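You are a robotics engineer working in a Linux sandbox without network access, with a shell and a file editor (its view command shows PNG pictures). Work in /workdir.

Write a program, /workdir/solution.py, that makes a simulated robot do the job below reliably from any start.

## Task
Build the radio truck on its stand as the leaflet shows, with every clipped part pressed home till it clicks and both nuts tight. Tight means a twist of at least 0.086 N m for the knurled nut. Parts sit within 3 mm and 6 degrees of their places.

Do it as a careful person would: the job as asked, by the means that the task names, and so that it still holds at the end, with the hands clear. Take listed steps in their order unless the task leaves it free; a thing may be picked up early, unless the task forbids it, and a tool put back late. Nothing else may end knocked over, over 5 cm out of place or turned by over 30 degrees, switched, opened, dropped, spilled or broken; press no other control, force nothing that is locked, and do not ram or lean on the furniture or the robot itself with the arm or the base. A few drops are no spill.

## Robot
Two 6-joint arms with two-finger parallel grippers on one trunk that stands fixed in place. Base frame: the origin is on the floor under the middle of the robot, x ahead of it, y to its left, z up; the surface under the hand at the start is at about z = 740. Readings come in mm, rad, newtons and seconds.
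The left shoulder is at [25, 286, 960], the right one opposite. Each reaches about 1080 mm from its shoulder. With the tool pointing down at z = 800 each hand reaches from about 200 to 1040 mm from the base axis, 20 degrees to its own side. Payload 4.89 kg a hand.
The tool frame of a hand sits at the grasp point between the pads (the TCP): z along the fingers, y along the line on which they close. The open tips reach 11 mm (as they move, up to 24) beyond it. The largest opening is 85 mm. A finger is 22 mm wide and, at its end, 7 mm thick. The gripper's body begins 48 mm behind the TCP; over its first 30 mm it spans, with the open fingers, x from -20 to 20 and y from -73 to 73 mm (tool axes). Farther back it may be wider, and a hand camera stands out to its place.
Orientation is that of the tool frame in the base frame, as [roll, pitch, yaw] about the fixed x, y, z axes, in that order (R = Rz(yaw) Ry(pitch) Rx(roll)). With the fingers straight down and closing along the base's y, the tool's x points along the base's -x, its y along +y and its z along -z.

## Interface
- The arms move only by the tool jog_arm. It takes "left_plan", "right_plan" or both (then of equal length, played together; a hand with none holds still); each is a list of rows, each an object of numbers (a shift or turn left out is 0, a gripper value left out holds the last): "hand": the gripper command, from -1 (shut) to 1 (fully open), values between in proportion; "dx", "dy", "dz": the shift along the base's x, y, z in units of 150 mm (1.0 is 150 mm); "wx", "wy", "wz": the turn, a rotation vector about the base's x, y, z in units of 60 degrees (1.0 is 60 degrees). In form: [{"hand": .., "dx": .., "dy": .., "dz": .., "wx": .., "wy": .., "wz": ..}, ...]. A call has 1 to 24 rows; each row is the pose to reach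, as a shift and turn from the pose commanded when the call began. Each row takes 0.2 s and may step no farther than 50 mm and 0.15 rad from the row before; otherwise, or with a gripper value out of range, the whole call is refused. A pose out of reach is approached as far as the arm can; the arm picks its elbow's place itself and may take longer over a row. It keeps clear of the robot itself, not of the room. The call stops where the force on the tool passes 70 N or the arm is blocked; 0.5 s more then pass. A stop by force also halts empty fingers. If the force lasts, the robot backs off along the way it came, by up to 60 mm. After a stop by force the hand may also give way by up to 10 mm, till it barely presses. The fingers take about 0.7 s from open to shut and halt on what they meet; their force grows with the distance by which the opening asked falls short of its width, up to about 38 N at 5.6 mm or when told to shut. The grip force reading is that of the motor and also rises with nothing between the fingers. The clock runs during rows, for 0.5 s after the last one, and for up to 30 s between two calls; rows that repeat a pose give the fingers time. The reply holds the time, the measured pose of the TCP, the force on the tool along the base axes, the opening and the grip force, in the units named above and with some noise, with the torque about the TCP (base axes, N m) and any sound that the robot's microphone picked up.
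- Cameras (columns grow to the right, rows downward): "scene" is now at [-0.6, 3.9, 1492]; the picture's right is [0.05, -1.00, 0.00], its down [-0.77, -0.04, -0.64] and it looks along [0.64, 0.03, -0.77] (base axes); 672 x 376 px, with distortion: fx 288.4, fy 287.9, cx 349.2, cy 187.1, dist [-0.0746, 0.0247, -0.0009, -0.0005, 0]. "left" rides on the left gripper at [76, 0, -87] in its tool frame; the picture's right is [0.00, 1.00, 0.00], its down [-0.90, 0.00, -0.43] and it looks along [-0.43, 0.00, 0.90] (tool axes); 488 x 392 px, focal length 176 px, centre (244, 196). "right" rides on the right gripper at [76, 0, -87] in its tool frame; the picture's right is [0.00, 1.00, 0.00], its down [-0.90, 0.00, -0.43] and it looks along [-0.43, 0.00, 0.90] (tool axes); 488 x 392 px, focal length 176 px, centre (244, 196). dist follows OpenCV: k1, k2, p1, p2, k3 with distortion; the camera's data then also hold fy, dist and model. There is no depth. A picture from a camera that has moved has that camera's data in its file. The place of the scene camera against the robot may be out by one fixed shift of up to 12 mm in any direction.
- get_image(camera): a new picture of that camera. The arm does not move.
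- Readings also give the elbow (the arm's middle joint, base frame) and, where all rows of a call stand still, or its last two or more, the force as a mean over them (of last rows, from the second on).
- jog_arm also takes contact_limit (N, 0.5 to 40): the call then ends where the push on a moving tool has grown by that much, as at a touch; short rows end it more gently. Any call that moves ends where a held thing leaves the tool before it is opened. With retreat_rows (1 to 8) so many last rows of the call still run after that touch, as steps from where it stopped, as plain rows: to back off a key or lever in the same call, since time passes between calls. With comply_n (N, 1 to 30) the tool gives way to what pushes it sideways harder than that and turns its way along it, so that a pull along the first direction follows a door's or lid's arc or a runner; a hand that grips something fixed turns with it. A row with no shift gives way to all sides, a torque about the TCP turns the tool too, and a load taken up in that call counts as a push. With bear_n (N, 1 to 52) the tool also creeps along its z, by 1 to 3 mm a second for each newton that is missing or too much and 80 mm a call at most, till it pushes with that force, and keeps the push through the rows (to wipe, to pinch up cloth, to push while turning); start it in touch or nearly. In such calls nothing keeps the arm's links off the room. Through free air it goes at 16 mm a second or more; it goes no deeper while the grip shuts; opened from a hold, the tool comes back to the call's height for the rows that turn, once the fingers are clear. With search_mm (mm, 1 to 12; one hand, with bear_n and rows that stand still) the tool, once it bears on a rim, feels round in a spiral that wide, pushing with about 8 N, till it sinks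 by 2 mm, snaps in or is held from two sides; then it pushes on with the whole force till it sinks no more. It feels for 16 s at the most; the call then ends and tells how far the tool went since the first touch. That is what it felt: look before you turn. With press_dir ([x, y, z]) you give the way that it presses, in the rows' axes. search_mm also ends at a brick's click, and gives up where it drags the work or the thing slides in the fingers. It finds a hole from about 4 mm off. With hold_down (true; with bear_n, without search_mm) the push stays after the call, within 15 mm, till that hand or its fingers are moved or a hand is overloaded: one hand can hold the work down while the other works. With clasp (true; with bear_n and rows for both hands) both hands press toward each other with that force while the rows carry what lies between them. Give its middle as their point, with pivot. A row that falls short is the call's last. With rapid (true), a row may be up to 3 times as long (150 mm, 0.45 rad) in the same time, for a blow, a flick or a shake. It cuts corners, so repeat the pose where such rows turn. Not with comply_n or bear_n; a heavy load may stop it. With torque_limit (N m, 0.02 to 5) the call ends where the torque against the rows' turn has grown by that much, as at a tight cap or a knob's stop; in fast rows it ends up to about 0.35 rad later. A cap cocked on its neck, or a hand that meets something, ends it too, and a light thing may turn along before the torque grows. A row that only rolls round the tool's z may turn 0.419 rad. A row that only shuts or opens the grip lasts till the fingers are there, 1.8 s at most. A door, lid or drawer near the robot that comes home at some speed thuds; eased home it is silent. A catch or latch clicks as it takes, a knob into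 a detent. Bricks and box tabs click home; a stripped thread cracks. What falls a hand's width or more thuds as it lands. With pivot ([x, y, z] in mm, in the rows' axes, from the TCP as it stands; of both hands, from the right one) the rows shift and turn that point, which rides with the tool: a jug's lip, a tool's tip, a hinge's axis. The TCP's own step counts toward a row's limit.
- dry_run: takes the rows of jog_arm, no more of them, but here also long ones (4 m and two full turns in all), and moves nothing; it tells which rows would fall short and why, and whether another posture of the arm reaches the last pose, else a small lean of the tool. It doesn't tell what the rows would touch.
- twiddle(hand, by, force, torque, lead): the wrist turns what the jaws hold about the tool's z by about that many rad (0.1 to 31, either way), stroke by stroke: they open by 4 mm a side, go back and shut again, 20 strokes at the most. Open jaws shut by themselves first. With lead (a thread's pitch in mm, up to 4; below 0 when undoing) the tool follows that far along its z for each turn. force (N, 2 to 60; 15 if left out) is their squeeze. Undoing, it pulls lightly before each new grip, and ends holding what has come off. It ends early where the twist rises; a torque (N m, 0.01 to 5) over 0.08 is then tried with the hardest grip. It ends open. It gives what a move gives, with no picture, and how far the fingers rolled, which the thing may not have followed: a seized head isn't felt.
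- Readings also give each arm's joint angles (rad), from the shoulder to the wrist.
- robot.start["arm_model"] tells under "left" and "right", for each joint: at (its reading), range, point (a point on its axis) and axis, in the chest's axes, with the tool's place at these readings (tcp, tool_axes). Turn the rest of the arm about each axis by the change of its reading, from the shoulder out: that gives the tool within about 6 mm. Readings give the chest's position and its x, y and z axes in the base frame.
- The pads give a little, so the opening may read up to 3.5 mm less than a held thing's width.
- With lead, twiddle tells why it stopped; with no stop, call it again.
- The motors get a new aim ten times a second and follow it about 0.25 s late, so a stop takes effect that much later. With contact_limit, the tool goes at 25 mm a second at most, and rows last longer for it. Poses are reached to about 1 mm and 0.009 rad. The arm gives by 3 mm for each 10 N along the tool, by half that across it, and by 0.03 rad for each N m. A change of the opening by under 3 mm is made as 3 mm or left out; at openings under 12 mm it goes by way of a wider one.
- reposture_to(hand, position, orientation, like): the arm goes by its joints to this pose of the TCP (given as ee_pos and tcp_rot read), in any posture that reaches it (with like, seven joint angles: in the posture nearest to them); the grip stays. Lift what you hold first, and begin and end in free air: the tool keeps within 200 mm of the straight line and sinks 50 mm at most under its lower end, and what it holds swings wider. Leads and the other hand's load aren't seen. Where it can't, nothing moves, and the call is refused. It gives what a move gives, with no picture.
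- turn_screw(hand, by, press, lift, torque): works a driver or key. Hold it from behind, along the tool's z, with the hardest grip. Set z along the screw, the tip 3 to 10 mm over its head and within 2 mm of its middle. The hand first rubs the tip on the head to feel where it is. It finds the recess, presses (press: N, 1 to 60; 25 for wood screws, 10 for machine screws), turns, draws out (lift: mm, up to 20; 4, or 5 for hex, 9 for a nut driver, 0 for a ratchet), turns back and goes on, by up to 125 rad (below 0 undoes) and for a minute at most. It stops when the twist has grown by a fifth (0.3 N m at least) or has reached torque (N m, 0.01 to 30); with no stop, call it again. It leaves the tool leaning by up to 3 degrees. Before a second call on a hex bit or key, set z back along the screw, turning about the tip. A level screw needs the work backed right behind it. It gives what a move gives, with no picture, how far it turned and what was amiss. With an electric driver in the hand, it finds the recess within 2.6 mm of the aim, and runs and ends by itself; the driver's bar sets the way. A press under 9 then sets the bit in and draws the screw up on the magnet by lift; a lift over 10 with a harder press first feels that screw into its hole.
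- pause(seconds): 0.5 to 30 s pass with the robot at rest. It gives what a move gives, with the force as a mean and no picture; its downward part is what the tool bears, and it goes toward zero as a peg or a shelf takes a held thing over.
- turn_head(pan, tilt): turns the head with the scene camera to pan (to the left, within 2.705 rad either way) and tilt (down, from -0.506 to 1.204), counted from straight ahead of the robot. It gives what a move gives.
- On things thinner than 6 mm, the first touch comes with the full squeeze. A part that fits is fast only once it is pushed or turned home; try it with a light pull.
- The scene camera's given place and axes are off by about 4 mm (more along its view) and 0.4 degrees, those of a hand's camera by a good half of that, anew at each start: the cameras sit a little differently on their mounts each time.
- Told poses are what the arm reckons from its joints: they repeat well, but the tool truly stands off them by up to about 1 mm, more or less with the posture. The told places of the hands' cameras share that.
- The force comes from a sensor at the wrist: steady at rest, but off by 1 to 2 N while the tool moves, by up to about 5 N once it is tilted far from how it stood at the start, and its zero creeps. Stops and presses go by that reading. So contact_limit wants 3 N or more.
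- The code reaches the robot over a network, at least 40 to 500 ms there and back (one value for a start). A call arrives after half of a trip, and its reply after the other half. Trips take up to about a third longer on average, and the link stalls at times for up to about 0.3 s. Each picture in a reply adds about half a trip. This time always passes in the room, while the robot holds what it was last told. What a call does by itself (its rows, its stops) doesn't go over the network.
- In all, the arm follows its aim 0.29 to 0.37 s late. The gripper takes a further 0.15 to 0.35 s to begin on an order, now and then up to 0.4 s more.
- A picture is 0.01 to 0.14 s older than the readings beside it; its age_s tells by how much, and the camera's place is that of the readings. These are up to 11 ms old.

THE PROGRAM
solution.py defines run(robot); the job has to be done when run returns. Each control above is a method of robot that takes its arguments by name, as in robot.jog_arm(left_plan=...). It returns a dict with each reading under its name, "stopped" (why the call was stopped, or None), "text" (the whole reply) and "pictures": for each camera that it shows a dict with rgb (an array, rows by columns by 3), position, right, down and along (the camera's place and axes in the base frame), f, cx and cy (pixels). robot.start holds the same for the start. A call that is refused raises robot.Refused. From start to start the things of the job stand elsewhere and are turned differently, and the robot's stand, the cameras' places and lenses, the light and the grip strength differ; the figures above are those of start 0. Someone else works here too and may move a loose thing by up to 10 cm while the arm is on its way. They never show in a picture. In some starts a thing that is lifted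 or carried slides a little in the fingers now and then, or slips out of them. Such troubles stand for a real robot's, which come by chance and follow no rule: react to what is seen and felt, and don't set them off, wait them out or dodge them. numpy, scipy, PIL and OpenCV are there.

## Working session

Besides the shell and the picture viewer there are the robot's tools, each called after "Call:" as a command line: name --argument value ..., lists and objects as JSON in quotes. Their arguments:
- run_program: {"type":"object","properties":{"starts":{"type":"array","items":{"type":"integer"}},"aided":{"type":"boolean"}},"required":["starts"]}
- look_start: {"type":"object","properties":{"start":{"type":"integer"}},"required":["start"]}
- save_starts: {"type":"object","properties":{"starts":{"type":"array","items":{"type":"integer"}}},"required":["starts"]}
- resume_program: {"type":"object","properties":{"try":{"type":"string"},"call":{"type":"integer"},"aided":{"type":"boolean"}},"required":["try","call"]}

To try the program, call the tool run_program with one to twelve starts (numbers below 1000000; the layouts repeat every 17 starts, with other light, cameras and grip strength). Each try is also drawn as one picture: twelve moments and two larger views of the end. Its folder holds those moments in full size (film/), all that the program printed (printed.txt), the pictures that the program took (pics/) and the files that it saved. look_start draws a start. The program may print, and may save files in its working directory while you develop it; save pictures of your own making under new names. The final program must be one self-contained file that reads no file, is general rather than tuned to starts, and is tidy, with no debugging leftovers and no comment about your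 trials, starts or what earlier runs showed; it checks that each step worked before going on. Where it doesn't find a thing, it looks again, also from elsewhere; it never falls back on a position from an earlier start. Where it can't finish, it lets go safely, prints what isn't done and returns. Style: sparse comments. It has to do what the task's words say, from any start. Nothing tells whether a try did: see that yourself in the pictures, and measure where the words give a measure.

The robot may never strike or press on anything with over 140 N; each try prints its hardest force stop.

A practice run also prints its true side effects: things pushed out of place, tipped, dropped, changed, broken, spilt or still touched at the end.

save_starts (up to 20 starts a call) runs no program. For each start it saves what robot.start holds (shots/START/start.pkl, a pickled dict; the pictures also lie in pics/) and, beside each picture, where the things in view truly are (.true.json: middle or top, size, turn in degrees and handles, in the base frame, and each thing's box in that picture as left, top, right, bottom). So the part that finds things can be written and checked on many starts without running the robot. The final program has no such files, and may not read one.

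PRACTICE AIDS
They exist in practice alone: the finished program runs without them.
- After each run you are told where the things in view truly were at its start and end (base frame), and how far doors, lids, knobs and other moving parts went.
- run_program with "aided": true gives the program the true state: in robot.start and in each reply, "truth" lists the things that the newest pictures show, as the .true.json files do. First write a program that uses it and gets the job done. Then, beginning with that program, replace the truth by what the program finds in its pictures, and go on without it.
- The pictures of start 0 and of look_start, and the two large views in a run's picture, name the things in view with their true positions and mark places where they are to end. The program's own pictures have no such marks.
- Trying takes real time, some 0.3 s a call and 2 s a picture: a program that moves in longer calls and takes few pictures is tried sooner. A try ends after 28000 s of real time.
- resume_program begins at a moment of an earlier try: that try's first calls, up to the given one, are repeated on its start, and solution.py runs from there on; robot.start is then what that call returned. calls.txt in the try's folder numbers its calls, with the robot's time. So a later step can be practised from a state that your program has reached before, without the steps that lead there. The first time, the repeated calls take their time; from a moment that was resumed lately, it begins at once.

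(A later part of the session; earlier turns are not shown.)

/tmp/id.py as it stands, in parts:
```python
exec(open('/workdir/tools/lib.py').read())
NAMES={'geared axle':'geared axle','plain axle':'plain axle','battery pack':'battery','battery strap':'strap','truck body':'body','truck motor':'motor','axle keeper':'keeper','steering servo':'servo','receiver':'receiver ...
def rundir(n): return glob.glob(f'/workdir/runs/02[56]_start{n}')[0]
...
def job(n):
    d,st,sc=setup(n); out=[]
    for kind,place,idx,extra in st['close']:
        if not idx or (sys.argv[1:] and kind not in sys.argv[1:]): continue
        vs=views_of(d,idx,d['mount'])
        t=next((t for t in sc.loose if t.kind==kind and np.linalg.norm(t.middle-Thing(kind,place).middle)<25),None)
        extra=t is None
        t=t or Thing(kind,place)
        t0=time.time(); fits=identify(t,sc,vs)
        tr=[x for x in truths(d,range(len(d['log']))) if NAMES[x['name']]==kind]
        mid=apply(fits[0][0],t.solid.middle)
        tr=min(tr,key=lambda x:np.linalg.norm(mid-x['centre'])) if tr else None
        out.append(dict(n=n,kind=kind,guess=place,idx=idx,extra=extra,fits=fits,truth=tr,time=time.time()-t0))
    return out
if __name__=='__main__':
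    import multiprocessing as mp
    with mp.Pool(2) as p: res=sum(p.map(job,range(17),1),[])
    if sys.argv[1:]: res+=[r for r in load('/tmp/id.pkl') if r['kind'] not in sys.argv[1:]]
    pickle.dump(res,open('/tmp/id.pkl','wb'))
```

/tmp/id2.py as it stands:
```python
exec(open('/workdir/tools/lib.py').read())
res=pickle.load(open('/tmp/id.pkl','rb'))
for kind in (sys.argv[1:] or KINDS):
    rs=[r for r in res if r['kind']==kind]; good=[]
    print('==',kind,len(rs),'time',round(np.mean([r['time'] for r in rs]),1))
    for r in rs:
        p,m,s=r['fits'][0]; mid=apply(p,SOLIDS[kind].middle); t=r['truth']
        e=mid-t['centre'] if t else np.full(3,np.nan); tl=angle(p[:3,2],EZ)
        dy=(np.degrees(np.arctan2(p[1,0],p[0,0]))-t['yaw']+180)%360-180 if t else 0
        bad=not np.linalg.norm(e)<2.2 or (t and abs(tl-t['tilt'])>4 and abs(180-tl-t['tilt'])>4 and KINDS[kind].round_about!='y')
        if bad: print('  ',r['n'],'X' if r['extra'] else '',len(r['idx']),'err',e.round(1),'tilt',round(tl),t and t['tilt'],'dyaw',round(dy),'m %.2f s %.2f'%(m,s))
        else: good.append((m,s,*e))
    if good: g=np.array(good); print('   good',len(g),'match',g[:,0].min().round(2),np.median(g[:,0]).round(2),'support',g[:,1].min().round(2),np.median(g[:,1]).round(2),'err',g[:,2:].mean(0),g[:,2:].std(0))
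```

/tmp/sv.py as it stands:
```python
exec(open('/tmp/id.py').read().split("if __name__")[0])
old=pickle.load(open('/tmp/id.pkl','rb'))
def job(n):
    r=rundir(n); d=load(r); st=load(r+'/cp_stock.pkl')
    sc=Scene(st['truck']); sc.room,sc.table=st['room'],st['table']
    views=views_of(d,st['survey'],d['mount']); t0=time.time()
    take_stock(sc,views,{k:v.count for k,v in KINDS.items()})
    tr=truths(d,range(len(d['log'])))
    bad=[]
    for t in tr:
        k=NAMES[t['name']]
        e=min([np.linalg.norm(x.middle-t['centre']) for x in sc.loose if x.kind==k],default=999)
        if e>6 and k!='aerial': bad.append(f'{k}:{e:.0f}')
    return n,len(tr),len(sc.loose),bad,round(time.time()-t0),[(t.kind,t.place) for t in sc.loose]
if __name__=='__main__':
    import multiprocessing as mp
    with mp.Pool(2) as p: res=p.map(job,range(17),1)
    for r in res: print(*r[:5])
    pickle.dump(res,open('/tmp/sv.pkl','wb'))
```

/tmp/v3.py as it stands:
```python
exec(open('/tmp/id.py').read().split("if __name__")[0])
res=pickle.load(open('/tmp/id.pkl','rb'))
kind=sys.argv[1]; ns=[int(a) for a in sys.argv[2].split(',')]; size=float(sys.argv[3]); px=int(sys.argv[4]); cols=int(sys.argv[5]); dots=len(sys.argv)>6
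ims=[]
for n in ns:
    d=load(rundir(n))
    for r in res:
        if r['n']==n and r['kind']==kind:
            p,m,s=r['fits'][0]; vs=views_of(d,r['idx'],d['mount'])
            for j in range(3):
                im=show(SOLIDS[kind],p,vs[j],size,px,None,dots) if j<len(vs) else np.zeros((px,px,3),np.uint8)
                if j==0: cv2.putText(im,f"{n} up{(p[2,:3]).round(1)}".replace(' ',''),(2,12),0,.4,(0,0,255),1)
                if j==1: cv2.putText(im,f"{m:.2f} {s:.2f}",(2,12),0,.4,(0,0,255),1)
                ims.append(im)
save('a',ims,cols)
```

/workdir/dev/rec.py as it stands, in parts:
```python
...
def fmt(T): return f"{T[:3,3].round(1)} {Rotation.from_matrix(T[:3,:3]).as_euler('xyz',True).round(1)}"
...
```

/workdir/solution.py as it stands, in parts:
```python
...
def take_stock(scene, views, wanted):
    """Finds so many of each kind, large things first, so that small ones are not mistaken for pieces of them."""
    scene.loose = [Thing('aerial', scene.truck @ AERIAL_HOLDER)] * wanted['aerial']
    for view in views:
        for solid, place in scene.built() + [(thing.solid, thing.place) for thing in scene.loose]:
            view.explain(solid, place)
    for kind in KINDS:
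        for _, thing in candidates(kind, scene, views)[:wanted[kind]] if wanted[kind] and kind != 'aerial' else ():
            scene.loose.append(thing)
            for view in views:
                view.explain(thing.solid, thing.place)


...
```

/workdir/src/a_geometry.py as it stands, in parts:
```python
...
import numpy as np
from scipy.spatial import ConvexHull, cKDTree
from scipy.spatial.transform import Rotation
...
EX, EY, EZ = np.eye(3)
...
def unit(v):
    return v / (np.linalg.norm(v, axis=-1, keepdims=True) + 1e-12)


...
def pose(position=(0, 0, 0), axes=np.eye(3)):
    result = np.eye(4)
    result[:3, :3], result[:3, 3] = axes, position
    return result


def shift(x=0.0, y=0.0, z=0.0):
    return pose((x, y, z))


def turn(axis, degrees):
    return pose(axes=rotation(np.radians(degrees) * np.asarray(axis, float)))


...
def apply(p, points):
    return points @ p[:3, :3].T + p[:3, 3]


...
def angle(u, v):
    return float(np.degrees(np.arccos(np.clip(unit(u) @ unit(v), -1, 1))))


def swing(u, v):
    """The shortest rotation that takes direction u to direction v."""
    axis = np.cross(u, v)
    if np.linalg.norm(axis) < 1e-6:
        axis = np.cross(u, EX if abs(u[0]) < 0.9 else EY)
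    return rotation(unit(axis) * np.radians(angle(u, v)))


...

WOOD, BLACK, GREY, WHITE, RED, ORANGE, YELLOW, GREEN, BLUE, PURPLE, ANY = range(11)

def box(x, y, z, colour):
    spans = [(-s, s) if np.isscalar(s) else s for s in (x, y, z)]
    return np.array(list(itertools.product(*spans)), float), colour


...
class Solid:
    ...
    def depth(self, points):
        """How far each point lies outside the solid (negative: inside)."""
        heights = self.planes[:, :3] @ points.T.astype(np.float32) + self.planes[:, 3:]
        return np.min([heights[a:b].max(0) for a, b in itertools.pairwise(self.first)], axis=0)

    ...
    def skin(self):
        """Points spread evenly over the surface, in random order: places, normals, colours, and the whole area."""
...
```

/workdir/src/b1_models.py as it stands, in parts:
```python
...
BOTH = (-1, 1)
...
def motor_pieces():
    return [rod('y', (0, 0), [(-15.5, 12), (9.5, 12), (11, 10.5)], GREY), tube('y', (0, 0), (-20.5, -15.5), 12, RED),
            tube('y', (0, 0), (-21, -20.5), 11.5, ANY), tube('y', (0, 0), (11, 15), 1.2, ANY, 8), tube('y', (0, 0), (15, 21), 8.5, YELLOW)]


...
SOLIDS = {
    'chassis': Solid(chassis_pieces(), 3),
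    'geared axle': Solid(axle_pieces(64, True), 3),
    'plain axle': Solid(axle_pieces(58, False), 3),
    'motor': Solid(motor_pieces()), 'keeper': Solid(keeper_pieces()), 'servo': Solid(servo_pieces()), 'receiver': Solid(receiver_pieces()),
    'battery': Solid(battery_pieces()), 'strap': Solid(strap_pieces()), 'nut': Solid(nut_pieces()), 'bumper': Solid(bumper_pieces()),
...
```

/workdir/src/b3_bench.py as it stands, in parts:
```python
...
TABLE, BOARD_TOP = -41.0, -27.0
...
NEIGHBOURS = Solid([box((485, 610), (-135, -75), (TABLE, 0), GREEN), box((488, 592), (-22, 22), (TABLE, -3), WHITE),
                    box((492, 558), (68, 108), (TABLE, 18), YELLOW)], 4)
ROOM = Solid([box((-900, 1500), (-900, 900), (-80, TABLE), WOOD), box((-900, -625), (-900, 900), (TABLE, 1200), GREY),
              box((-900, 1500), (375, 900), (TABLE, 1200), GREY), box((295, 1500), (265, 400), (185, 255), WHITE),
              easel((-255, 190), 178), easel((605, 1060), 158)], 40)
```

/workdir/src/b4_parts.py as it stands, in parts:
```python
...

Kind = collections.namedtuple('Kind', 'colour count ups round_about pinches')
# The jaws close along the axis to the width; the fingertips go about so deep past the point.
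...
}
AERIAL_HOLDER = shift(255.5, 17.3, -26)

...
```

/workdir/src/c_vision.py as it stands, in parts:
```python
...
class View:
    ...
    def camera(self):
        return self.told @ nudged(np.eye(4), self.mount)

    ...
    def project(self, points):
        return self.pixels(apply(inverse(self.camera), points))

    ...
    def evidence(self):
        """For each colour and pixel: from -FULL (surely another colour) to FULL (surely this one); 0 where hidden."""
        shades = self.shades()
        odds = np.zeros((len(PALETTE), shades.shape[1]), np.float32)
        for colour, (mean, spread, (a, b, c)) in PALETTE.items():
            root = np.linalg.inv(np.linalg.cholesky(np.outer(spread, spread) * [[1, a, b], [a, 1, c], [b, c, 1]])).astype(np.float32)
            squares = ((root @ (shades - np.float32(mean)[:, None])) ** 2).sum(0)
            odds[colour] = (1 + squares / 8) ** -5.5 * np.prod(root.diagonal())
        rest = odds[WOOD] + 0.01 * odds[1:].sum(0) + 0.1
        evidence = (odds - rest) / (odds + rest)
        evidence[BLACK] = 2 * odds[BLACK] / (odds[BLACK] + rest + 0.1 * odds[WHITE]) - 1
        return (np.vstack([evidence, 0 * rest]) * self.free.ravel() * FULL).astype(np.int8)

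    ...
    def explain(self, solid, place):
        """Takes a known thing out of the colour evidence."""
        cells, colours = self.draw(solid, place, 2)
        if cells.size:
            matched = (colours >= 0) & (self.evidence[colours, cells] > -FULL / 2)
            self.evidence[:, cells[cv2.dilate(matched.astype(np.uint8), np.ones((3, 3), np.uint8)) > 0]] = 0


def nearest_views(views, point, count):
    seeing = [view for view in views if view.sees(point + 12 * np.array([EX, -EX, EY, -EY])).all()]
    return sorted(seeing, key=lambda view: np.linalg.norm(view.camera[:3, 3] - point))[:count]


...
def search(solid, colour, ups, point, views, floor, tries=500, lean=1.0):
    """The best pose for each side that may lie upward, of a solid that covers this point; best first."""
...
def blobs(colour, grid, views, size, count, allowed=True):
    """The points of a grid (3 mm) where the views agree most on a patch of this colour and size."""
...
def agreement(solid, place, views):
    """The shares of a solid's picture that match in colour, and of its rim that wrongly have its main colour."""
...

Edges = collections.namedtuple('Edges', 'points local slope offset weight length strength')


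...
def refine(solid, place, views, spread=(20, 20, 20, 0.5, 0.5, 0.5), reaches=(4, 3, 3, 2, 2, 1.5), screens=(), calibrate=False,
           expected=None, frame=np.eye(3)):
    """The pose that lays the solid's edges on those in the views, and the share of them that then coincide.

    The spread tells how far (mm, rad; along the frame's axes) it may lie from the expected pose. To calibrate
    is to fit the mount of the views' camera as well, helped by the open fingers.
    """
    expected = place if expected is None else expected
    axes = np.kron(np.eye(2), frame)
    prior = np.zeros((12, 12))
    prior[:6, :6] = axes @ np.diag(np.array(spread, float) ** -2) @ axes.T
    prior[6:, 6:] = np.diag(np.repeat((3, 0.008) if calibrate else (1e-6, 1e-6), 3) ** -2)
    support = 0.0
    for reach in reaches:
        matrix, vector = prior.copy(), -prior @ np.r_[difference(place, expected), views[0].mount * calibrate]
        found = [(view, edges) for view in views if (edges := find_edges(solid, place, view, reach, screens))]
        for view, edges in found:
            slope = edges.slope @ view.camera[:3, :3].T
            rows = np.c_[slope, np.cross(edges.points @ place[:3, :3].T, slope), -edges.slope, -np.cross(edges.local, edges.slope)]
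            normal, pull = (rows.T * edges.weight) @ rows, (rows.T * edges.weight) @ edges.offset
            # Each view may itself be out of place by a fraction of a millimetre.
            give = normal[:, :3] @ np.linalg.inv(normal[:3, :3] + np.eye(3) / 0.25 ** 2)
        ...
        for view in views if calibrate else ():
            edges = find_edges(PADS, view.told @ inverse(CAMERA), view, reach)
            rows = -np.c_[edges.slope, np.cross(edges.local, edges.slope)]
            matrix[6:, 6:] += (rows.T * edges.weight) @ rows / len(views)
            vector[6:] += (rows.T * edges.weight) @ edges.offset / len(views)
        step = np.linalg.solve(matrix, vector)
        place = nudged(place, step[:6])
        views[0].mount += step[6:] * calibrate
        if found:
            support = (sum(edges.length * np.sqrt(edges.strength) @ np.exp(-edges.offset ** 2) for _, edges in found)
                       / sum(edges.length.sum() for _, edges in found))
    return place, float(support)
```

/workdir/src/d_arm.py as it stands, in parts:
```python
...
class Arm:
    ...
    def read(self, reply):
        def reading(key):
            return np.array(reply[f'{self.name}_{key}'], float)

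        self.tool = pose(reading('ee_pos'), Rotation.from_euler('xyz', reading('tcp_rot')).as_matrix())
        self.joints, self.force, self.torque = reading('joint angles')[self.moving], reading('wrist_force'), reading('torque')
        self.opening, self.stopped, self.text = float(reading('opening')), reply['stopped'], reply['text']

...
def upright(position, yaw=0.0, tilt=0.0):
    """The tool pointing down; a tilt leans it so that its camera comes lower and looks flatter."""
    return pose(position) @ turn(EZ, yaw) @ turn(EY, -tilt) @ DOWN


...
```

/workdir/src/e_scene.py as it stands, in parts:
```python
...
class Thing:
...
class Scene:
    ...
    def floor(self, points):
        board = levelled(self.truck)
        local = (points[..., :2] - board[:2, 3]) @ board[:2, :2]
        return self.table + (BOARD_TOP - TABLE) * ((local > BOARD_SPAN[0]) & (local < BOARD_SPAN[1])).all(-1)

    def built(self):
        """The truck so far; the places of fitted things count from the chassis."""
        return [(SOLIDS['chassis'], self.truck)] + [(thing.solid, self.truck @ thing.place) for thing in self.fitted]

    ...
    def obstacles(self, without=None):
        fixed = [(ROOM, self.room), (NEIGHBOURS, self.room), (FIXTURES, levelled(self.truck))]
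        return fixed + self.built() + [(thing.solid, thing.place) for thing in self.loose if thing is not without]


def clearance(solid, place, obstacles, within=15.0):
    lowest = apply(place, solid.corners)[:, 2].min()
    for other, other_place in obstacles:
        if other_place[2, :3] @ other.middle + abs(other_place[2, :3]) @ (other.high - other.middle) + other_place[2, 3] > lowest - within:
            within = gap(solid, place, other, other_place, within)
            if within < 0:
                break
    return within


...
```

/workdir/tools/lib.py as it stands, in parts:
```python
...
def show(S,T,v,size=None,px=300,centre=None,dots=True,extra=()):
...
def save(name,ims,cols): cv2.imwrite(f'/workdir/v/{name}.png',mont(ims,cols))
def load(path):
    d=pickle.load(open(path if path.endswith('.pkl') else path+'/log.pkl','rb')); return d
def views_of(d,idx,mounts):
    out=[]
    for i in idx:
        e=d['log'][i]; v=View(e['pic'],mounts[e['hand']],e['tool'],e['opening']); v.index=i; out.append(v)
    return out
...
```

View /workdir/v/b.png

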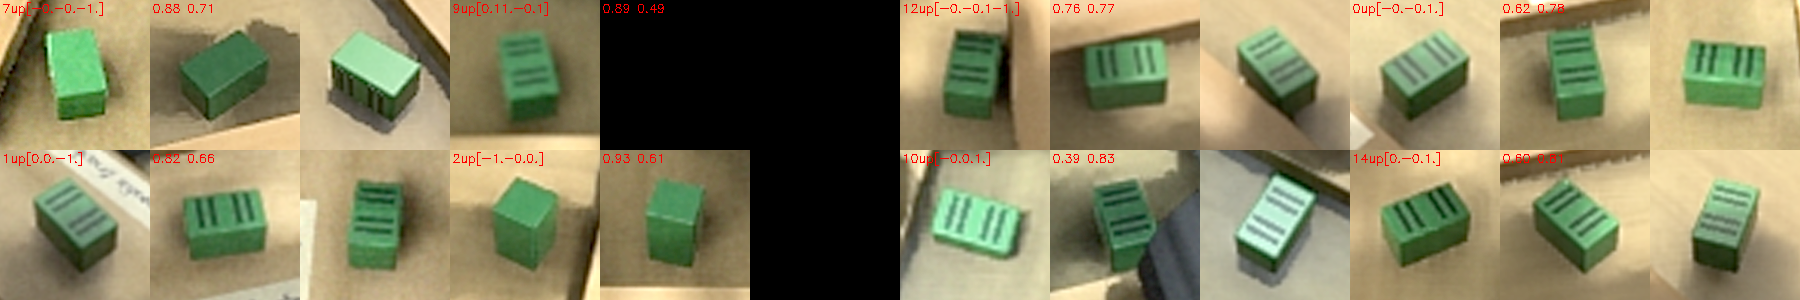

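View /workdir/v/a.png

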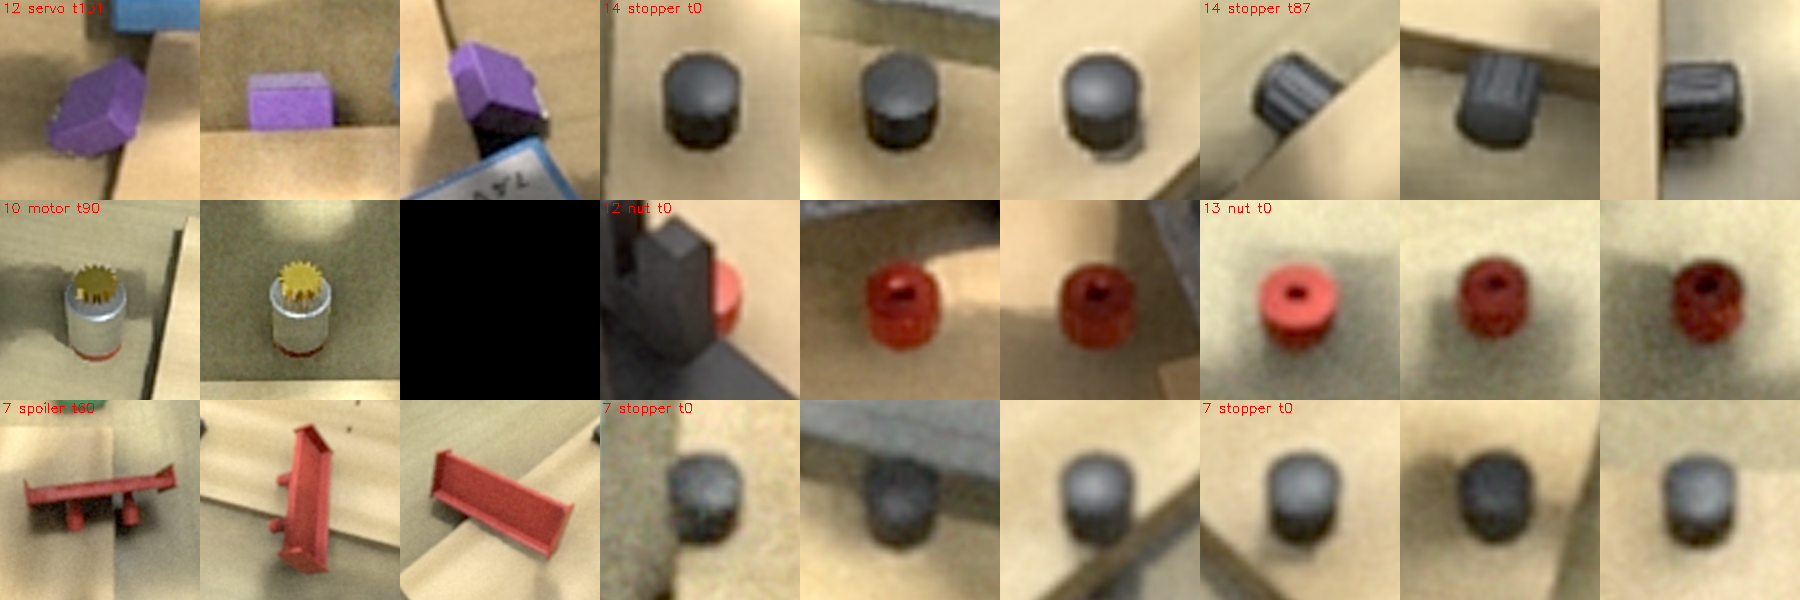

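```bash
cd /workdir; python - <<'E'
import re
def sub(f,a,b,n=1):
    s=open(f).read(); assert s.count(a)>=1,(f,a); open(f,'w').write(s.replace(a,b) if n==0 else s.replace(a,b,n))
sub('src/a_geometry.py','from scipy.spatial import ConvexHull, cKDTree','from scipy.spatial import ConvexHull')
sub('src/a_geometry.py','PURPLE, ANY = range(11)','PURPLE, METAL, ANY = range(12)')
sub('src/b1_models.py',"(11, 10.5)], GREY)","(11, 10.5)], METAL)")
sub('src/c_vision.py',"return (np.vstack([evidence, 0 * rest])","return (np.vstack([evidence, evidence[GREY].clip(-0.3), 0 * rest])")
sub('src/c_vision.py',"Edges = collections.namedtuple('Edges', 'points local slope offset weight length strength')",
 "Edges = collections.namedtuple('Edges', 'points local slope offset weight length strength')\nFit = collections.namedtuple('Fit', 'place support length')")
s=open('src/c_vision.py').read()
a=s.index("        if found:\n            support = ")
s=s[:a]+'''    length = sum(edges.length.sum() for _, edges in found) + 1e-6
    return Fit(place, sum(edges.length * np.sqrt(edges.strength) @ np.exp(-edges.offset ** 2) for _, edges in found) / length, length)
'''
s=s.replace("    support = 0.0\n    for reach in reaches:","    for reach in reaches:")
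s=s.replace('the share of them that then coincide.','the share of them that then coincide, and their length.')
open('src/c_vision.py','w').write(s)

s=open('src/b4_parts.py').read()
a=s.index("Kind = collections"); b=s.index("AERIAL_HOLDER")
s=s[:a]+'''# A part looks the same after any of its turns; its ups are the directions in it that may point up at rest.
Kind = collections.namedtuple('Kind', 'colours turns ups pinches')
# The jaws close along the axis to the width; the fingertips go about so deep past the point.
Pinch = collections.namedtuple('Pinch', 'axis width point depth cost', defaults=(0,))


def leaning(degrees):
    return np.cos(np.radians(degrees)) * EZ + np.sin(np.radians(degrees)) * EX


def turns(x=1, y=1, z=1):
    return np.array([turn(EX, 360 * i / x) @ turn(EY, 360 * j / y) @ turn(EZ, 360 * k / z) for i, j, k in np.ndindex(x, y, z)])


KINDS = {
    'body': Kind([YELLOW], turns(), [EZ], [Pinch(EY, 56, (0, 0, 18), 12)]),
    'geared axle': Kind([BLACK], turns(y=24), [EZ], [Pinch(EY, 24.7, (0, 51.6 * side, 20), 4) for side in BOTH]),
    'plain axle': Kind([BLACK], turns(y=24, z=2), [EZ], [Pinch(EY, 18.7, (0, 48.6 * side, 20), 4) for side in BOTH]),
    'spoiler': Kind([RED], turns(), [EZ, leaning(45), leaning(-45), -EZ], [Pinch(EX, 30, (0, 0, 22), 7)]),
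    'battery': Kind([BLUE], turns(z=2), [EZ, EY, -EZ], [Pinch(EY, 32, (0, 0, 3), 6), Pinch(EX, 62, (0, 0, 0), 3, 3)]),
    'keeper': Kind([BLUE], turns(z=2), [EZ, leaning(57), leaning(126), -EZ], [Pinch(EY, 32, (0, 0, 7), 3), Pinch(EY, 69, (0, 0, -1), 4, 2)]),
    'bumper': Kind([ORANGE], turns(x=2, z=2), [EZ, EX], [Pinch(EY, 58, (0, 0, 2), 5), Pinch(EX, 17, (0, 0, 2), 5)]),
    'servo': Kind([PURPLE], turns(), [EZ, EY, -EY, EX, -EX], [Pinch(EY, 12, (0, 0, -1), 7), Pinch(EX, 23, (0, 0, -3), 2, 1)]),
    'receiver': Kind([GREEN], turns(z=2), [EZ, EY, EX, -EZ], [Pinch(EY, 16, (0, 0, 2), 2.7), Pinch(EX, 26, (0, 0, 0), 1, 2)]),
    'motor': Kind([METAL, YELLOW], turns(y=24), [EZ, EY, -EY], [Pinch(EY, 42, (0, 0, 0), 5), Pinch(EX, 24, (0, -3, 0), 6, 2)]),
    'strap': Kind([BLACK], turns(z=2), [EZ, EY, -EZ], [Pinch(EY, 7, (0, 0, 8), 3.5), Pinch(EX, 32, (0, 0, 8), 2, 3)]),
    'lamp bar': Kind([BLACK], turns(x=2), [EZ, EX, -EX], [Pinch(EY, 50, (0, 0, 1), 4)]),
    'nut': Kind([RED], turns(x=2, z=24), [EZ, EX], [Pinch(EY, 15.6, (0, 0, 2), 3)]),
    'stopper': Kind([BLACK], turns(z=24), [EZ, EX], [Pinch(EY, 14, (0, 0, 2), 5)]),
    'aerial': Kind([], turns(z=24), [EZ], [Pinch(EY, 8.2, (0, 0, 23), 5)]),
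}
'''+s[b:]
open('src/b4_parts.py','w').write(s)
E
cat > src/g_find.py <<'E'


# ---------------------------------------------------------------- finding the loose parts

CUBE = Rotation.create_group('O').as_matrix()
SLANTS = [unit(np.array(v, float)) for v in itertools.product((-1, 0, 1), repeat=3) if any(v)]


def normalised(kind, place):
    """Of the poses in which a part looks the same, the most upright."""
    if kind in ('motor', 'geared axle', 'plain axle') and angle(abs(place[:3, 1]), EZ) > 5:
        x = unit(np.cross(place[:3, 1], EZ))
        return pose(place[:3, 3], np.c_[x, place[:3, 1], np.cross(x, place[:3, 1])])
    return max(place @ KINDS[kind].turns, key=lambda same: round(same[2, 2], 3))


def bench_grid(scene):
    """Points over the bench, and which of them a loose part may cover."""
    local = np.stack(np.meshgrid(np.arange(-620.0, 480, 3), np.arange(-260.0, 340, 3), [TABLE + 8]), -1)[:, :, 0]
    flat = local.reshape(-1, 3)
    allowed = (ROOM.depth(flat) > 3) & (NEIGHBOURS.depth(flat) > 0) & (abs(flat[:, :2]) > (138, 34)).any(1)
    return apply(scene.room, local), allowed.reshape(local.shape[:2])


def candidates(kind, count, scene, views):
    """Places where a part of this kind may lie, likeliest first."""
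    solid = SOLIDS[kind]
    grid, allowed = bench_grid(scene)
    found = []
    for colour in KINDS[kind].colours:
        size = min(np.ptp(solid.skin[0][solid.skin[2] == colour], axis=0).min().clip(11), 30)
        grid[..., 2] = scene.floor(grid) + min((solid.high - solid.low).min(), 30) / 2
        for point in blobs(colour, grid, views, size, count + 6, allowed):
            if near := nearest_views(views, point, 4):
                score, place = search(solid, colour, KINDS[kind].ups, point, near, scene.floor)[0]
                found.append((score * (1 - 2 * agreement(solid, place, near)[1]), Thing(kind, normalised(kind, place))))
    distinct = []
    for merit, thing in sorted(found, key=lambda entry: -entry[0]):
        if merit > 0 and all(np.linalg.norm(thing.middle - other.middle) > solid.radius for other in distinct):
            distinct.append(thing)
    return distinct


def take_stock(scene, views, wanted):
    """Finds so many of each kind, large things first, so that small ones are not mistaken for pieces of them."""
    scene.loose = [Thing('aerial', scene.truck @ AERIAL_HOLDER)] * wanted['aerial']
    for view in views:
        for solid, place in scene.built() + [(thing.solid, thing.place) for thing in scene.loose]:
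            view.explain(solid, place)
    for kind in KINDS:
        for thing in candidates(kind, wanted[kind], scene, views)[:wanted[kind]] if wanted[kind] else ():
            scene.loose.append(thing)
            for view in views:
                view.explain(thing.solid, thing.place)


def rested(thing, scene, views, screens):
    """The pose refined by its edges, and whether the part lies flat, which is then a further hint."""
    solid = thing.solid
    fit = refine(solid, thing.place, views, (4, 4, 4, 0.15, 0.15, 0.3), screens=screens)
    place = normalised(thing.kind, fit.place)
    sides = np.vstack([np.eye(3), -np.eye(3)]) @ place[:3, :3].T
    if len(KINDS[thing.kind].turns) > 4 and thing.kind in ('nut', 'stopper'):
        sides = np.vstack([sides[2::3], unit(EZ - place[2, 2] * place[:3, 2])])
    up = sides[sides[:, 2].argmax()]
    flat = pose(apply(place, solid.middle), swing(up, EZ) @ place[:3, :3]) @ pose(-solid.middle)
    drop = apply(flat, solid.corners)[:, 2].min() - scene.floor(apply(flat, solid.middle))
    if angle(up, EZ) < 3 + 160 / solid.radius and abs(drop) < 4:
        level = refine(solid, shift(z=-drop) @ flat, views, (4, 4, 0.3, 0.002, 0.002, 0.3), (3, 2, 2, 1.5), screens)
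        if level.support > fit.support - 0.02 - 1 / solid.radius:
            return level, True
    return fit._replace(place=place), False


def look_alikes(solid, place):
    """The poses in which the solid fills about the same box."""
    size = solid.high - solid.low
    return [place @ pose(solid.middle, axes) @ pose(-solid.middle) for axes in CUBE if abs(abs(axes) @ size - size).max() < 3.3]


def alike(kind, first, second):
    middle = SOLIDS[kind].middle
    nearest = np.einsum('ij,hij->h', first[:3, :3], (second @ KINDS[kind].turns)[:, :3, :3]).max()
    return nearest > 1 + 2 * np.cos(0.2) and np.linalg.norm(apply(first, middle) - apply(second, middle)) < 2.5


def identify(thing, scene, views):
    """Tells from close views which way up and round the part lies; returns the pose, its support and its agreement."""
    solid, kind = thing.solid, KINDS[thing.kind]
    screens = scene.round_about(thing)
    tried, fits = [], []

    def consider(places):
        for place in places:
            if not any(alike(thing.kind, place, other) for other in tried):
                fit, flat = rested(Thing(thing.kind, place), scene, views, screens)
                tried.extend([place, fit.place])
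                fits.append((fit, flat, np.subtract(*agreement(solid, fit.place, views))))
        length = np.mean([fit.length for fit, _, _ in fits])
        fits.sort(key=lambda entry: (0.35 - entry[0].support) * entry[0].length / length - entry[1] / solid.radius - 0.3 * entry[2])

    consider([thing.place])
    for colour in kind.colours[:1]:
        for ups, tries, lean in ((kind.ups, 1000, 1), (SLANTS, 150, 2)):
            guesses = search(solid, colour, ups, thing.middle, views, scene.floor, tries, lean)
            consider([place for score, place in guesses[:5] if score > 0.7 * guesses[0][0]])
            consider(look_alikes(solid, fits[0][0].place))
    return fits[0][0].place, fits[0][0].support, fits[0][2], fits
E
python - <<'E'
s=open('/workdir/src/e_scene.py').read()
s=s.replace('''

def clearance(''','''
    def round_about(self, thing):
        """What may hide a loose thing."""
        near = [(solid, place) for solid, place in self.obstacles(thing)[2:]]
        return [(solid, place) for solid, place in near if np.linalg.norm(apply(place, solid.middle) - thing.middle) < solid.radius + 90]


def clearance(''',1)
open('/workdir/src/e_scene.py','w').write(s)
E
sed -i "s/{k:v.count for k,v in KINDS.items()}/collections.Counter(s.kind for s in STEPS)/" /tmp/sv.py
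sed -i "s/t0=time.time(); fits=identify(t,sc,vs)/t0=time.time(); fits=[(f.place,m,f.support,f.length,fl) for f,fl,m in identify(t,sc,vs)[3]]/" /tmp/id.py
sed -i "s/p,m,s=r\['fits'\]\[0\]/p,m,s=r['fits'][0][:3]/" /tmp/id2.py /tmp/v3.py
sed -i "s/and KINDS\[kind\].round_about!='y')/and kind not in('motor','geared axle','plain axle')) or (t and kind in('receiver','stopper','servo','battery','keeper','strap') and abs(tl-t['tilt'])>10)/; s/bad=not np.linalg.norm(e)<2.2 or/bad=(t is None and kind=='lamp bar' and tl>3) or t and not np.linalg.norm(e)<2.2 or/" /tmp/id2.py
sed -i "s/if bad: print/if r['extra'] and not np.linalg.norm(e)<20 and s<.45: continue\n        if bad: print/" /tmp/id2.py
export OMP_NUM_THREADS=1; python /tmp/sv.py | grep -v "\['spoiler:[0-9]*'\]"; time python /tmp/id.py; python /tmp/id2.py
```

```text
0 17 19 ['stopper:214', 'spoiler:8'] 13
2 17 19 ['stopper:272', 'spoiler:6'] 13
3 19 19 ['stopper:757', 'stopper:815', 'spoiler:8', 'body:89'] 13
4 18 19 ['stopper:264', 'spoiler:7', 'lamp bar:771', 'stopper:119'] 13
6 18 19 [] 13
7 18 19 ['stopper:314'] 13
8 17 19 ['stopper:188', 'spoiler:15'] 13
9 17 19 ['stopper:134', 'spoiler:6'] 14
10 19 18 ['motor:678', 'receiver:999', 'bumper:7'] 13
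11 17 19 ['stopper:158', 'spoiler:10'] 12
13 18 19 ['battery:130', 'keeper:121', 'spoiler:12'] 13
15 17 19 ['bumper:7', 'stopper:190', 'spoiler:8'] 14
== body 17 time 1.5
   good 17 match 0.47 0.57 support 0.52 0.6 err [ 0.13 -0.14 -0.02] [0.64 0.49 0.33]
== geared axle 17 time 1.0
   good 16 match 0.69 0.73 support 0.49 0.55 err [-0.03 -0.24 -0.33] [0.17 0.52 0.49]
== plain axle 19 time 0.9
   good 17 match 0.56 0.72 support 0.49 0.56 err [ 0.05 -0.12 -0.22] [0.28 0.46 0.51]
== spoiler 17 time 1.7
   5  3 err [-0.  -2.2  0.1] tilt 39 45 dyaw -2 m 0.86 s 0.60
   7  3 err [-0.1 -2.  -1.2] tilt 50 60 dyaw -3 m 0.83 s 0.48
   good 15 match 0.81 0.87 support 0.51 0.59 err [0.29 0.1  0.46] [0.41 0.41 0.47]
== battery 17 time 1.0
   13 X 3 err [-0.7  1.8 -0.8] tilt 5 0 dyaw 1 m 0.51 s 0.54
   15  1 err [-0.3  2.4 -2.5] tilt 3 0 dyaw 180 m 0.85 s 0.77
   good 15 match 0.63 0.77 support 0.51 0.62 err [0.08 0.08 0.03] [0.28 0.5  0.27]
== keeper 34 time 1.2
   good 34 match 0.85 0.92 support 0.52 0.68 err [-0.1  -0.08 -0.58] [0.28 0.46 0.43]
== bumper 34 time 1.0
   15  3 err [ 1.8 -1.8 -1.6] tilt 13 18 dyaw 4 m 0.76 s 0.55
   good 33 match 0.56 0.83 support 0.64 0.8 err [ 0.04  0.01 -0.17] [0.36 0.48 0.52]
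== servo 17 time 1.2
   good 17 match 0.78 0.87 support 0.54 0.68 err [-0.17 -0.11 -0.03] [0.37 0.53 0.41]
== receiver 17 time 1.2
   5  3 err [-0.6 -0.8 -0.4] tilt 180 0 dyaw 1 m 0.78 s 0.52
   good 16 match 0.39 0.6 support 0.46 0.78 err [ 0.02 -0.21 -0.  ] [0.3  0.39 0.33]
== motor 18 time 1.1
   10  3 err [ 111.6 -668.1   -0.6] tilt 35 90 dyaw -174 m -0.06 s 0.37
   good 17 match 0.27 0.65 support 0.51 0.63 err [ 0.06  0.02 -0.16] [0.46 0.53 0.31]
== strap 17 time 1.3
   good 17 match 0.54 0.68 support 0.63 0.73 err [-0.17 -0.26  0.22] [0.31 0.51 0.37]
== lamp bar 17 time 1.3
   0 X 3 err [nan nan nan] tilt 90 None dyaw 0 m 0.23 s 0.76
   1  3 err [nan nan nan] tilt 24 None dyaw 0 m 0.56 s 0.79
   good 14 match 0.45 0.6 support 0.65 0.72 err [nan nan nan] [nan nan nan]
== nut 34 time 1.2
   5  3 err [ 0.1 -0.7  1.4] tilt 90 0 dyaw 48 m 0.65 s 0.46
   12  3 err [-0.2  0.6  2.7] tilt 37 0 dyaw 141 m 0.44 s 0.43
   good 32 match 0.28 0.72 support 0.46 0.62 err [0.06 0.02 0.42] [0.44 0.48 0.32]
== stopper 53 time 1.3
   11 X 3 err [ 50.8 151.1  14.1] tilt 0 0 dyaw -10 m 0.33 s 0.51
   12 X 3 err [-60.8 152.   -4.5] tilt 91 0 dyaw -127 m 0.49 s 0.48
   12 X 3 err [-74.6 111.   -3.8] tilt 75 0 dyaw 16 m 0.46 s 0.55
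   16 X 3 err [-122.7  147.4   -3. ] tilt 101 0 dyaw -22 m -0.80 s 0.50
   16 X 3 err [189.8 -28.2 -14.1] tilt 90 0 dyaw -6 m -0.79 s 0.46
   good 34 match 0.25 0.38 support 0.54 0.67 err [-0.02 -0.11 -0.27] [0.34 0.47 0.32]
== aerial 17 time 0.2
   good 17 match -0.67 -0.48 support 0.63 0.74 err [nan nan nan] [nan nan nan]
real	3m34.498s
user	6m34.925s
sys	0m7.155s
```

```bash
cd /workdir; cat > /tmp/v4.py <<'E'
exec(open('/tmp/id.py').read().split("if __name__")[0])
res=pickle.load(open('/tmp/id.pkl','rb'))
ims=[]
for a in sys.argv[1:]:
    n,kind,*mt=a.split(':'); n=int(n); mt=float(mt[0]) if mt else 0
    d=load(rundir(n))
    for r in res:
        if r['n']==n and r['kind']==kind and angle(r['fits'][0][0][:3,2],EZ)>=mt:
            p=r['fits'][0][0]; vs=views_of(d,r['idx'],d['mount'])
            print(n,kind,*[f"[t{angle(f[0][:3,2],EZ):.0f} m{f[1]:.2f} s{f[2]:.2f} L{f[3]:.0f} {'F' if f[4] else ''}]" for f in r['fits'][:6]])
            for j in range(3):
                im=show(SOLIDS[kind],p,vs[j],SOLIDS[kind].radius*3.2,200,None,j==1) if j<len(vs) else np.zeros((200,200,3),np.uint8)
                if j==0: cv2.putText(im,f"{n} {kind}",(2,12),0,.45,(0,0,255),1)
                ims.append(im)
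save('a',ims,9)
E
python /tmp/v4.py 5:receiver 5:nut:20 12:nut:20 "1:lamp bar" 13:battery 15:bumper:8
python - <<'E'
exec(open('/tmp/id.py').read().split("if __name__")[0])
def flat(views,T,xr,yr,z,sc):
    X,Y=np.meshgrid(np.arange(xr[0],xr[1],1/sc),np.arange(yr[1],yr[0],-1/sc)); P=apply(T,np.stack([X,Y,np.full_like(X,z)],-1))
    tot=0;w=1e-9
    for v in views:
        q=v.project(P).astype(np.float32); im=cv2.remap(v.rgb[...,::-1].astype(np.float32),q,None,cv2.INTER_CUBIC); f=cv2.remap(v.free,q,None,cv2.INTER_NEAREST)[...,None]*(100/np.linalg.norm(P-v.camera[:3,3],axis=-1,keepdims=True))**10
        l=np.log(im.clip(0)+10); l-=np.log(np.median(v.rgb[...,::-1].reshape(-1,3),0)+10)
        tot=tot+l*f; w=w+f
    return (tot/w).astype(np.float16)
xr,yr,sc=(-700,520),(-330,330),1.5
st_=[]
for n in range(17):
    r=rundir(n); d=load(r); st=load(r+'/cp_stock.pkl'); st_.append(flat(views_of(d,st['survey'],d['mount']),st['room'],xr,yr,-27,sc))
    print(n,fmt(st['truck']),end=';')
im=np.median(np.array(st_),0).astype(np.float32); im=np.clip(150+150*im,0,255).astype(np.uint8)
for x in range(-700,520,50):
    cv2.putText(im,str(x),(int((x-xr[0])*sc)-8,10),0,.35,(0,0,255),1)
    for y in range(-300,330,50): cv2.circle(im,(int((x-xr[0])*sc),int((yr[1]-y)*sc)),1,(0,0,255),-1)
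for y in range(-300,330,50): cv2.putText(im,str(y),(0,int((yr[1]-y)*sc)+3),0,.35,(0,0,255),1)
cv2.imwrite('v/b.png',im)
E
```

```text
5 receiver [t180 m0.78 s0.52 L134 F] [t0 m0.54 s0.47 L277 F] [t90 m0.75 s0.44 L199 F] [t90 m0.72 s0.44 L168 F]
5 nut [t90 m0.65 s0.46 L89 F] [t0 m0.56 s0.47 L95 F] [t90 m0.65 s0.44 L90 F] [t90 m0.64 s0.41 L90 F] [t90 m0.64 s0.37 L78 F] [t90 m0.57 s0.33 L87 F]
12 nut [t37 m0.44 s0.43 L63 ] [t90 m0.26 s0.37 L68 F] [t90 m0.33 s0.35 L68 F] [t66 m0.32 s0.41 L66 ] [t54 m0.21 s0.42 L69 ]
1 lamp bar [t24 m0.56 s0.79 L248 ] [t24 m0.55 s0.78 L251 ] [t24 m0.40 s0.70 L256 ] [t86 m0.50 s0.73 L185 ] [t86 m0.37 s0.50 L315 ]
13 battery [t5 m0.51 s0.54 L399 ] [t0 m0.65 s0.42 L437 F] [t170 m-0.04 s0.52 L210 ]
15 bumper [t13 m0.76 s0.55 L216 ] [t83 m0.83 s0.51 L223 ]
0 [582.8  40.3 780.8] [  0.    0.  -90.2];1 [632.9  -9.7 781. ] [ -0.   -0.  -89.9];2 [633.  -10.1 781. ] [ -0.   -0.  -90.1];3 [683.2  -9.5 781.3] [ -0.   0. -90.];4 [733.   88.5 780.6] [  0.   0. -90.];5 [732.8  89.8 780.6] [ -0.   -0.  -90.1];6 [583.2  89.9 781.1] [  0.  -0. -90.];7 [583.  -10.  781.3] [ -0.   -0.  -90.1];8 [633.1 -10.2 781.2] [  0.   -0.  -89.9];9 [682.7  40.2 780.3] [ -0.    0.  -90.1];10 [582.8  89.4 780.9] [ -0.   -0.1 -90.1];11 [582.7 -11.  781.4] [ -0.   -0.1 -90.1];12 [683.   90.1 780.7] [ -0.  -0. -90.];13 [732.9  90.1 780.4] [ -0.   -0.  -89.9];14 [633.   40.2 781.4] [ -0.   -0.  -89.9];15 [632.8  -9.8 780.5] [ -0.   -0.  -90.1];16 [633.1  40.4 781. ] [ -0.   0. -90.];
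```

View /workdir/v/a.png

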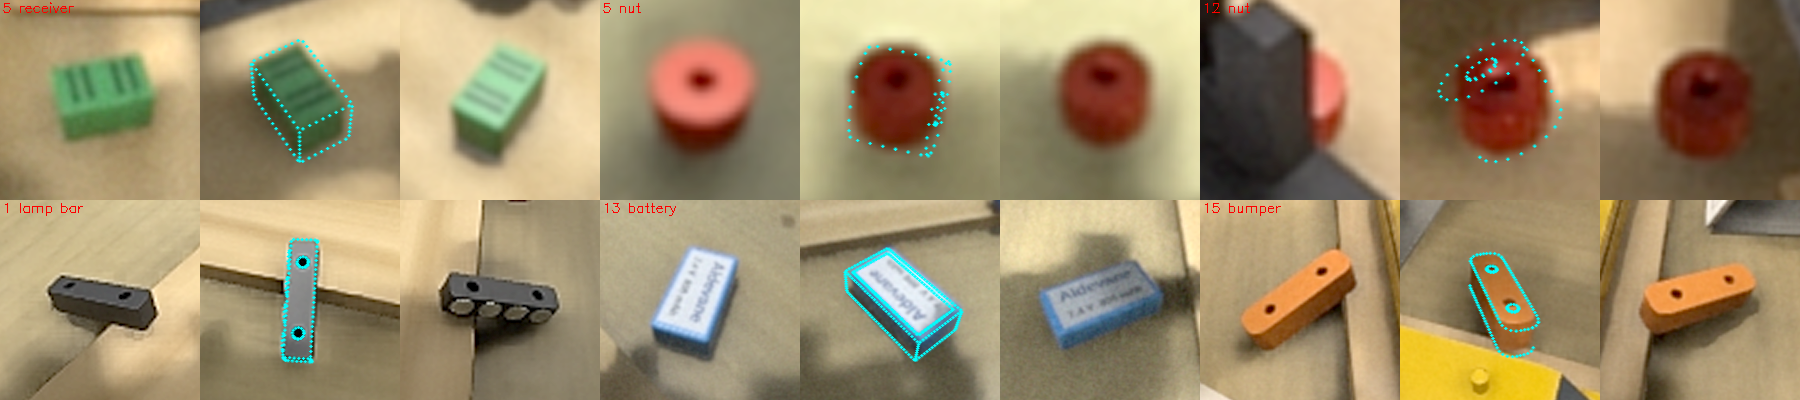

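View /workdir/v/b.png

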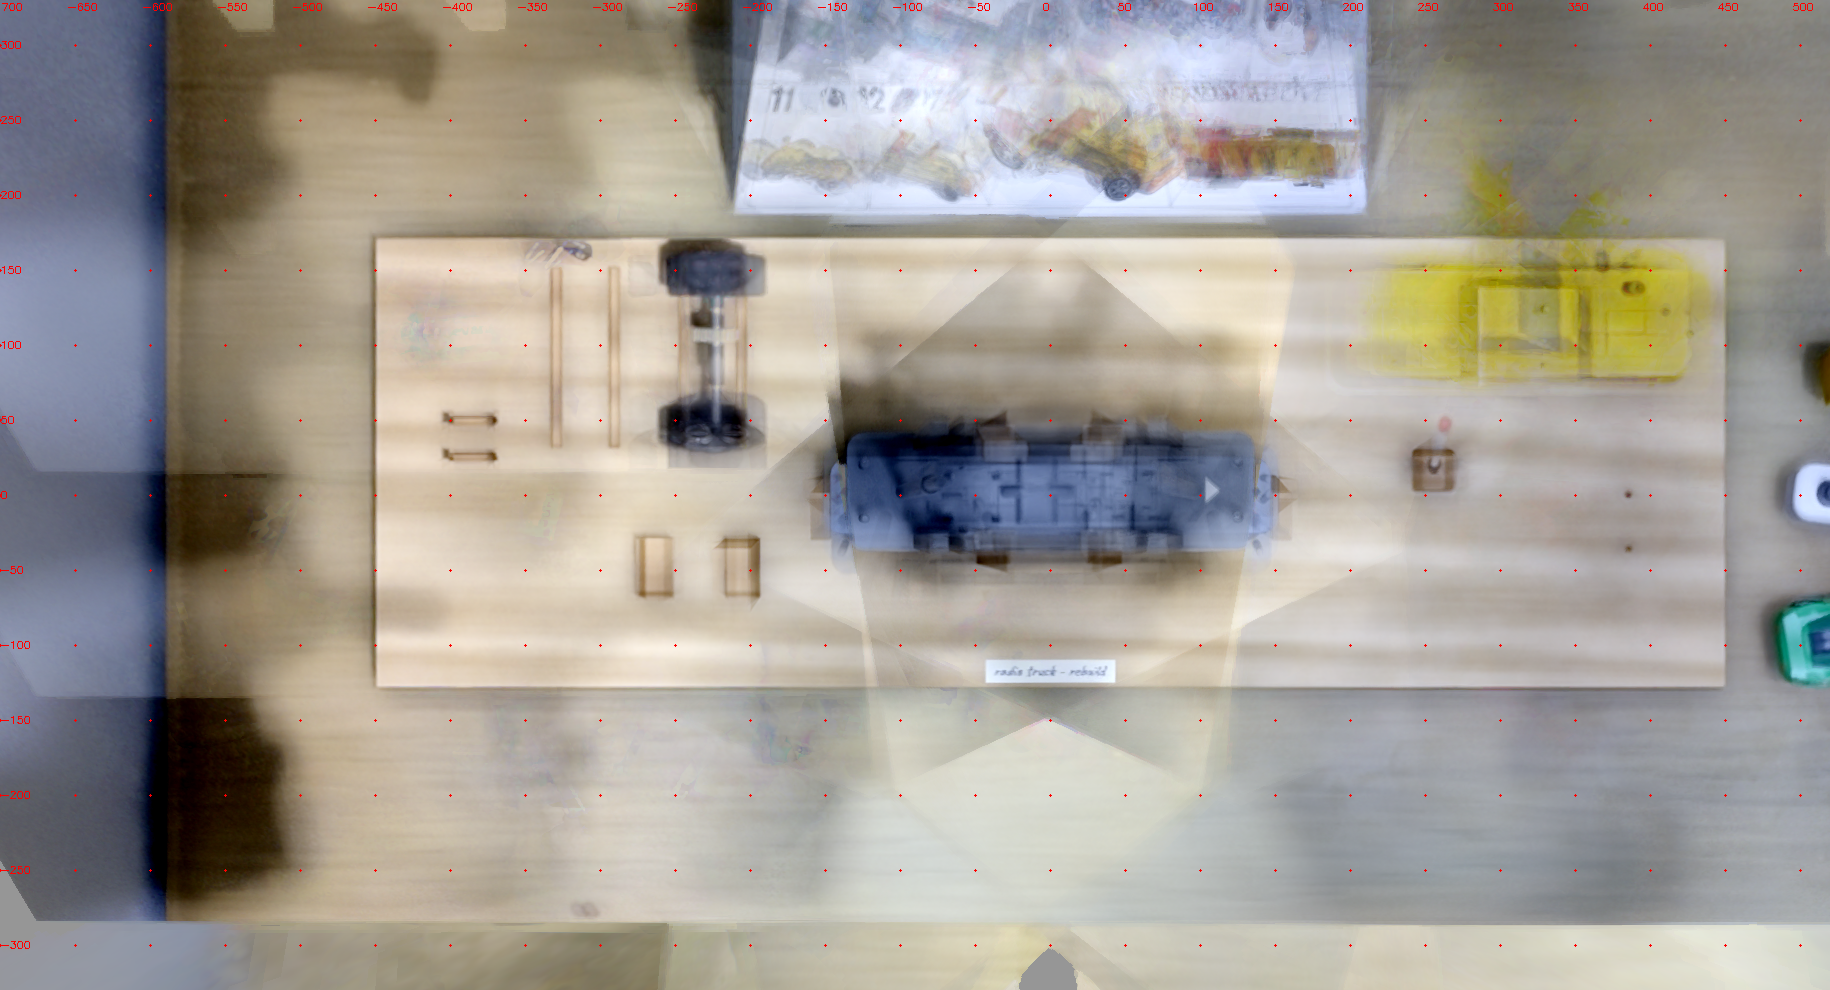

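```bash
cd /workdir; sed -i 's/np.arange(-620.0, 480, 3), np.arange(-260.0, 340, 3)/np.arange(-592.0, 480, 3), np.arange(-285.0, 340, 3)/' src/g_find.py
cat > /tmp/r.py <<'E'
exec(open('/tmp/id.py').read().split("if __name__")[0])
res=pickle.load(open('/tmp/id.pkl','rb'))
for n in range(17):
    d=load(rundir(n)); out={'left':[],'right':[]}
    for r in res:
        if r['n']!=n or not r['truth'] or r['kind'] not in('bumper','keeper','battery','strap','receiver','servo'): continue
        p=r['fits'][0][0].copy(); S=SOLIDS[r['kind']]
        e=apply(p,S.middle)-r['truth']['centre']
        if np.linalg.norm(e)>3 or len(r['idx'])<3: continue
        for v in views_of(d,r['idx'],d['mount']):
            c=v.camera; s=unit(p[:3,3]-c[:3,3]); x=unit(np.cross(c[:3,1],s)); F=np.c_[x,np.cross(s,x),s]
            f=refine(S,p,[v],(3,3,.01,.001,.001,.001),(4,3,2,2),frame=F)
            out[d['log'][v.index]['hand']].append(np.r_[(f.place[:3,3]-p[:3,3])@F[:,:2],f.support-r['fits'][0][2]])
    print(n,*[f"{h} n{len(o)} mean {np.mean(o,0)} sd {np.std(o,0)[:2]} |" for h,o in out.items() if o])
E
python /tmp/r.py
```

```text
0 left n18 mean [0.03 0.1  0.01] sd [0.19 0.19] | right n6 mean [-0.02  0.03  0.01] sd [0.12 0.1 ] |
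1 left n12 mean [-0.06  0.03  0.02] sd [0.27 0.34] | right n12 mean [-0.09  0.05 -0.  ] sd [0.08 0.14] |
2 left n12 mean [0.04 0.06 0.02] sd [0.16 0.28] | right n3 mean [-0.08  0.1   0.01] sd [0.07 0.07] |
3 left n18 mean [0.01 0.08 0.01] sd [0.2  0.19] | right n6 mean [-0.12  0.01  0.01] sd [0.12 0.12] |
4 left n18 mean [ 0.02 -0.05 -0.01] sd [0.16 0.17] | right n6 mean [0.06 0.15 0.02] sd [0.13 0.15] |
5 left n15 mean [0.12 0.11 0.01] sd [0.26 0.2 ] | right n6 mean [0.01 0.05 0.01] sd [0.12 0.14] |
6 left n18 mean [-0.07  0.09 -0.  ] sd [0.17 0.18] | right n6 mean [ 0.03 -0.07 -0.01] sd [0.1  0.24] |
7 left n15 mean [-0.06  0.03 -0.01] sd [0.15 0.17] | right n6 mean [-0.11 -0.13  0.01] sd [0.1  0.14] |
8 left n18 mean [-0.03  0.08 -0.  ] sd [0.13 0.19] | right n6 mean [0.01 0.04 0.  ] sd [0.09 0.1 ] |
9 left n15 mean [0.14 0.1  0.01] sd [0.21 0.23] | right n6 mean [0.05 0.17 0.01] sd [0.13 0.12] |
10 left n18 mean [0.03 0.07 0.01] sd [0.2  0.23] | right n6 mean [ 0.66 -0.19  0.12] sd [0.17 0.19] |
11 left n15 mean [0.05 0.02 0.01] sd [0.23 0.2 ] | right n6 mean [-0.01 -0.11  0.01] sd [0.13 0.18] |
12 left n12 mean [ 0.01  0.08 -0.01] sd [0.16 0.16] | right n12 mean [-0.08 -0.17  0.01] sd [0.08 0.18] |
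13 left n21 mean [ 0.04 -0.    0.  ] sd [0.18 0.2 ] | right n3 mean [-0.01  0.39  0.03] sd [0.14 0.06] |
14 left n15 mean [-0.02  0.05  0.  ] sd [0.17 0.13] | right n9 mean [-0.05 -0.21  0.01] sd [0.12 0.2 ] |
15 left n15 mean [0.04 0.02 0.01] sd [0.16 0.18] | right n3 mean [0.24 0.29 0.05] sd [0.12 0.05] |
16 left n15 mean [0.05 0.04 0.01] sd [0.18 0.15] | right n6 mean [0.05 0.   0.01] sd [0.15 0.14] |
```

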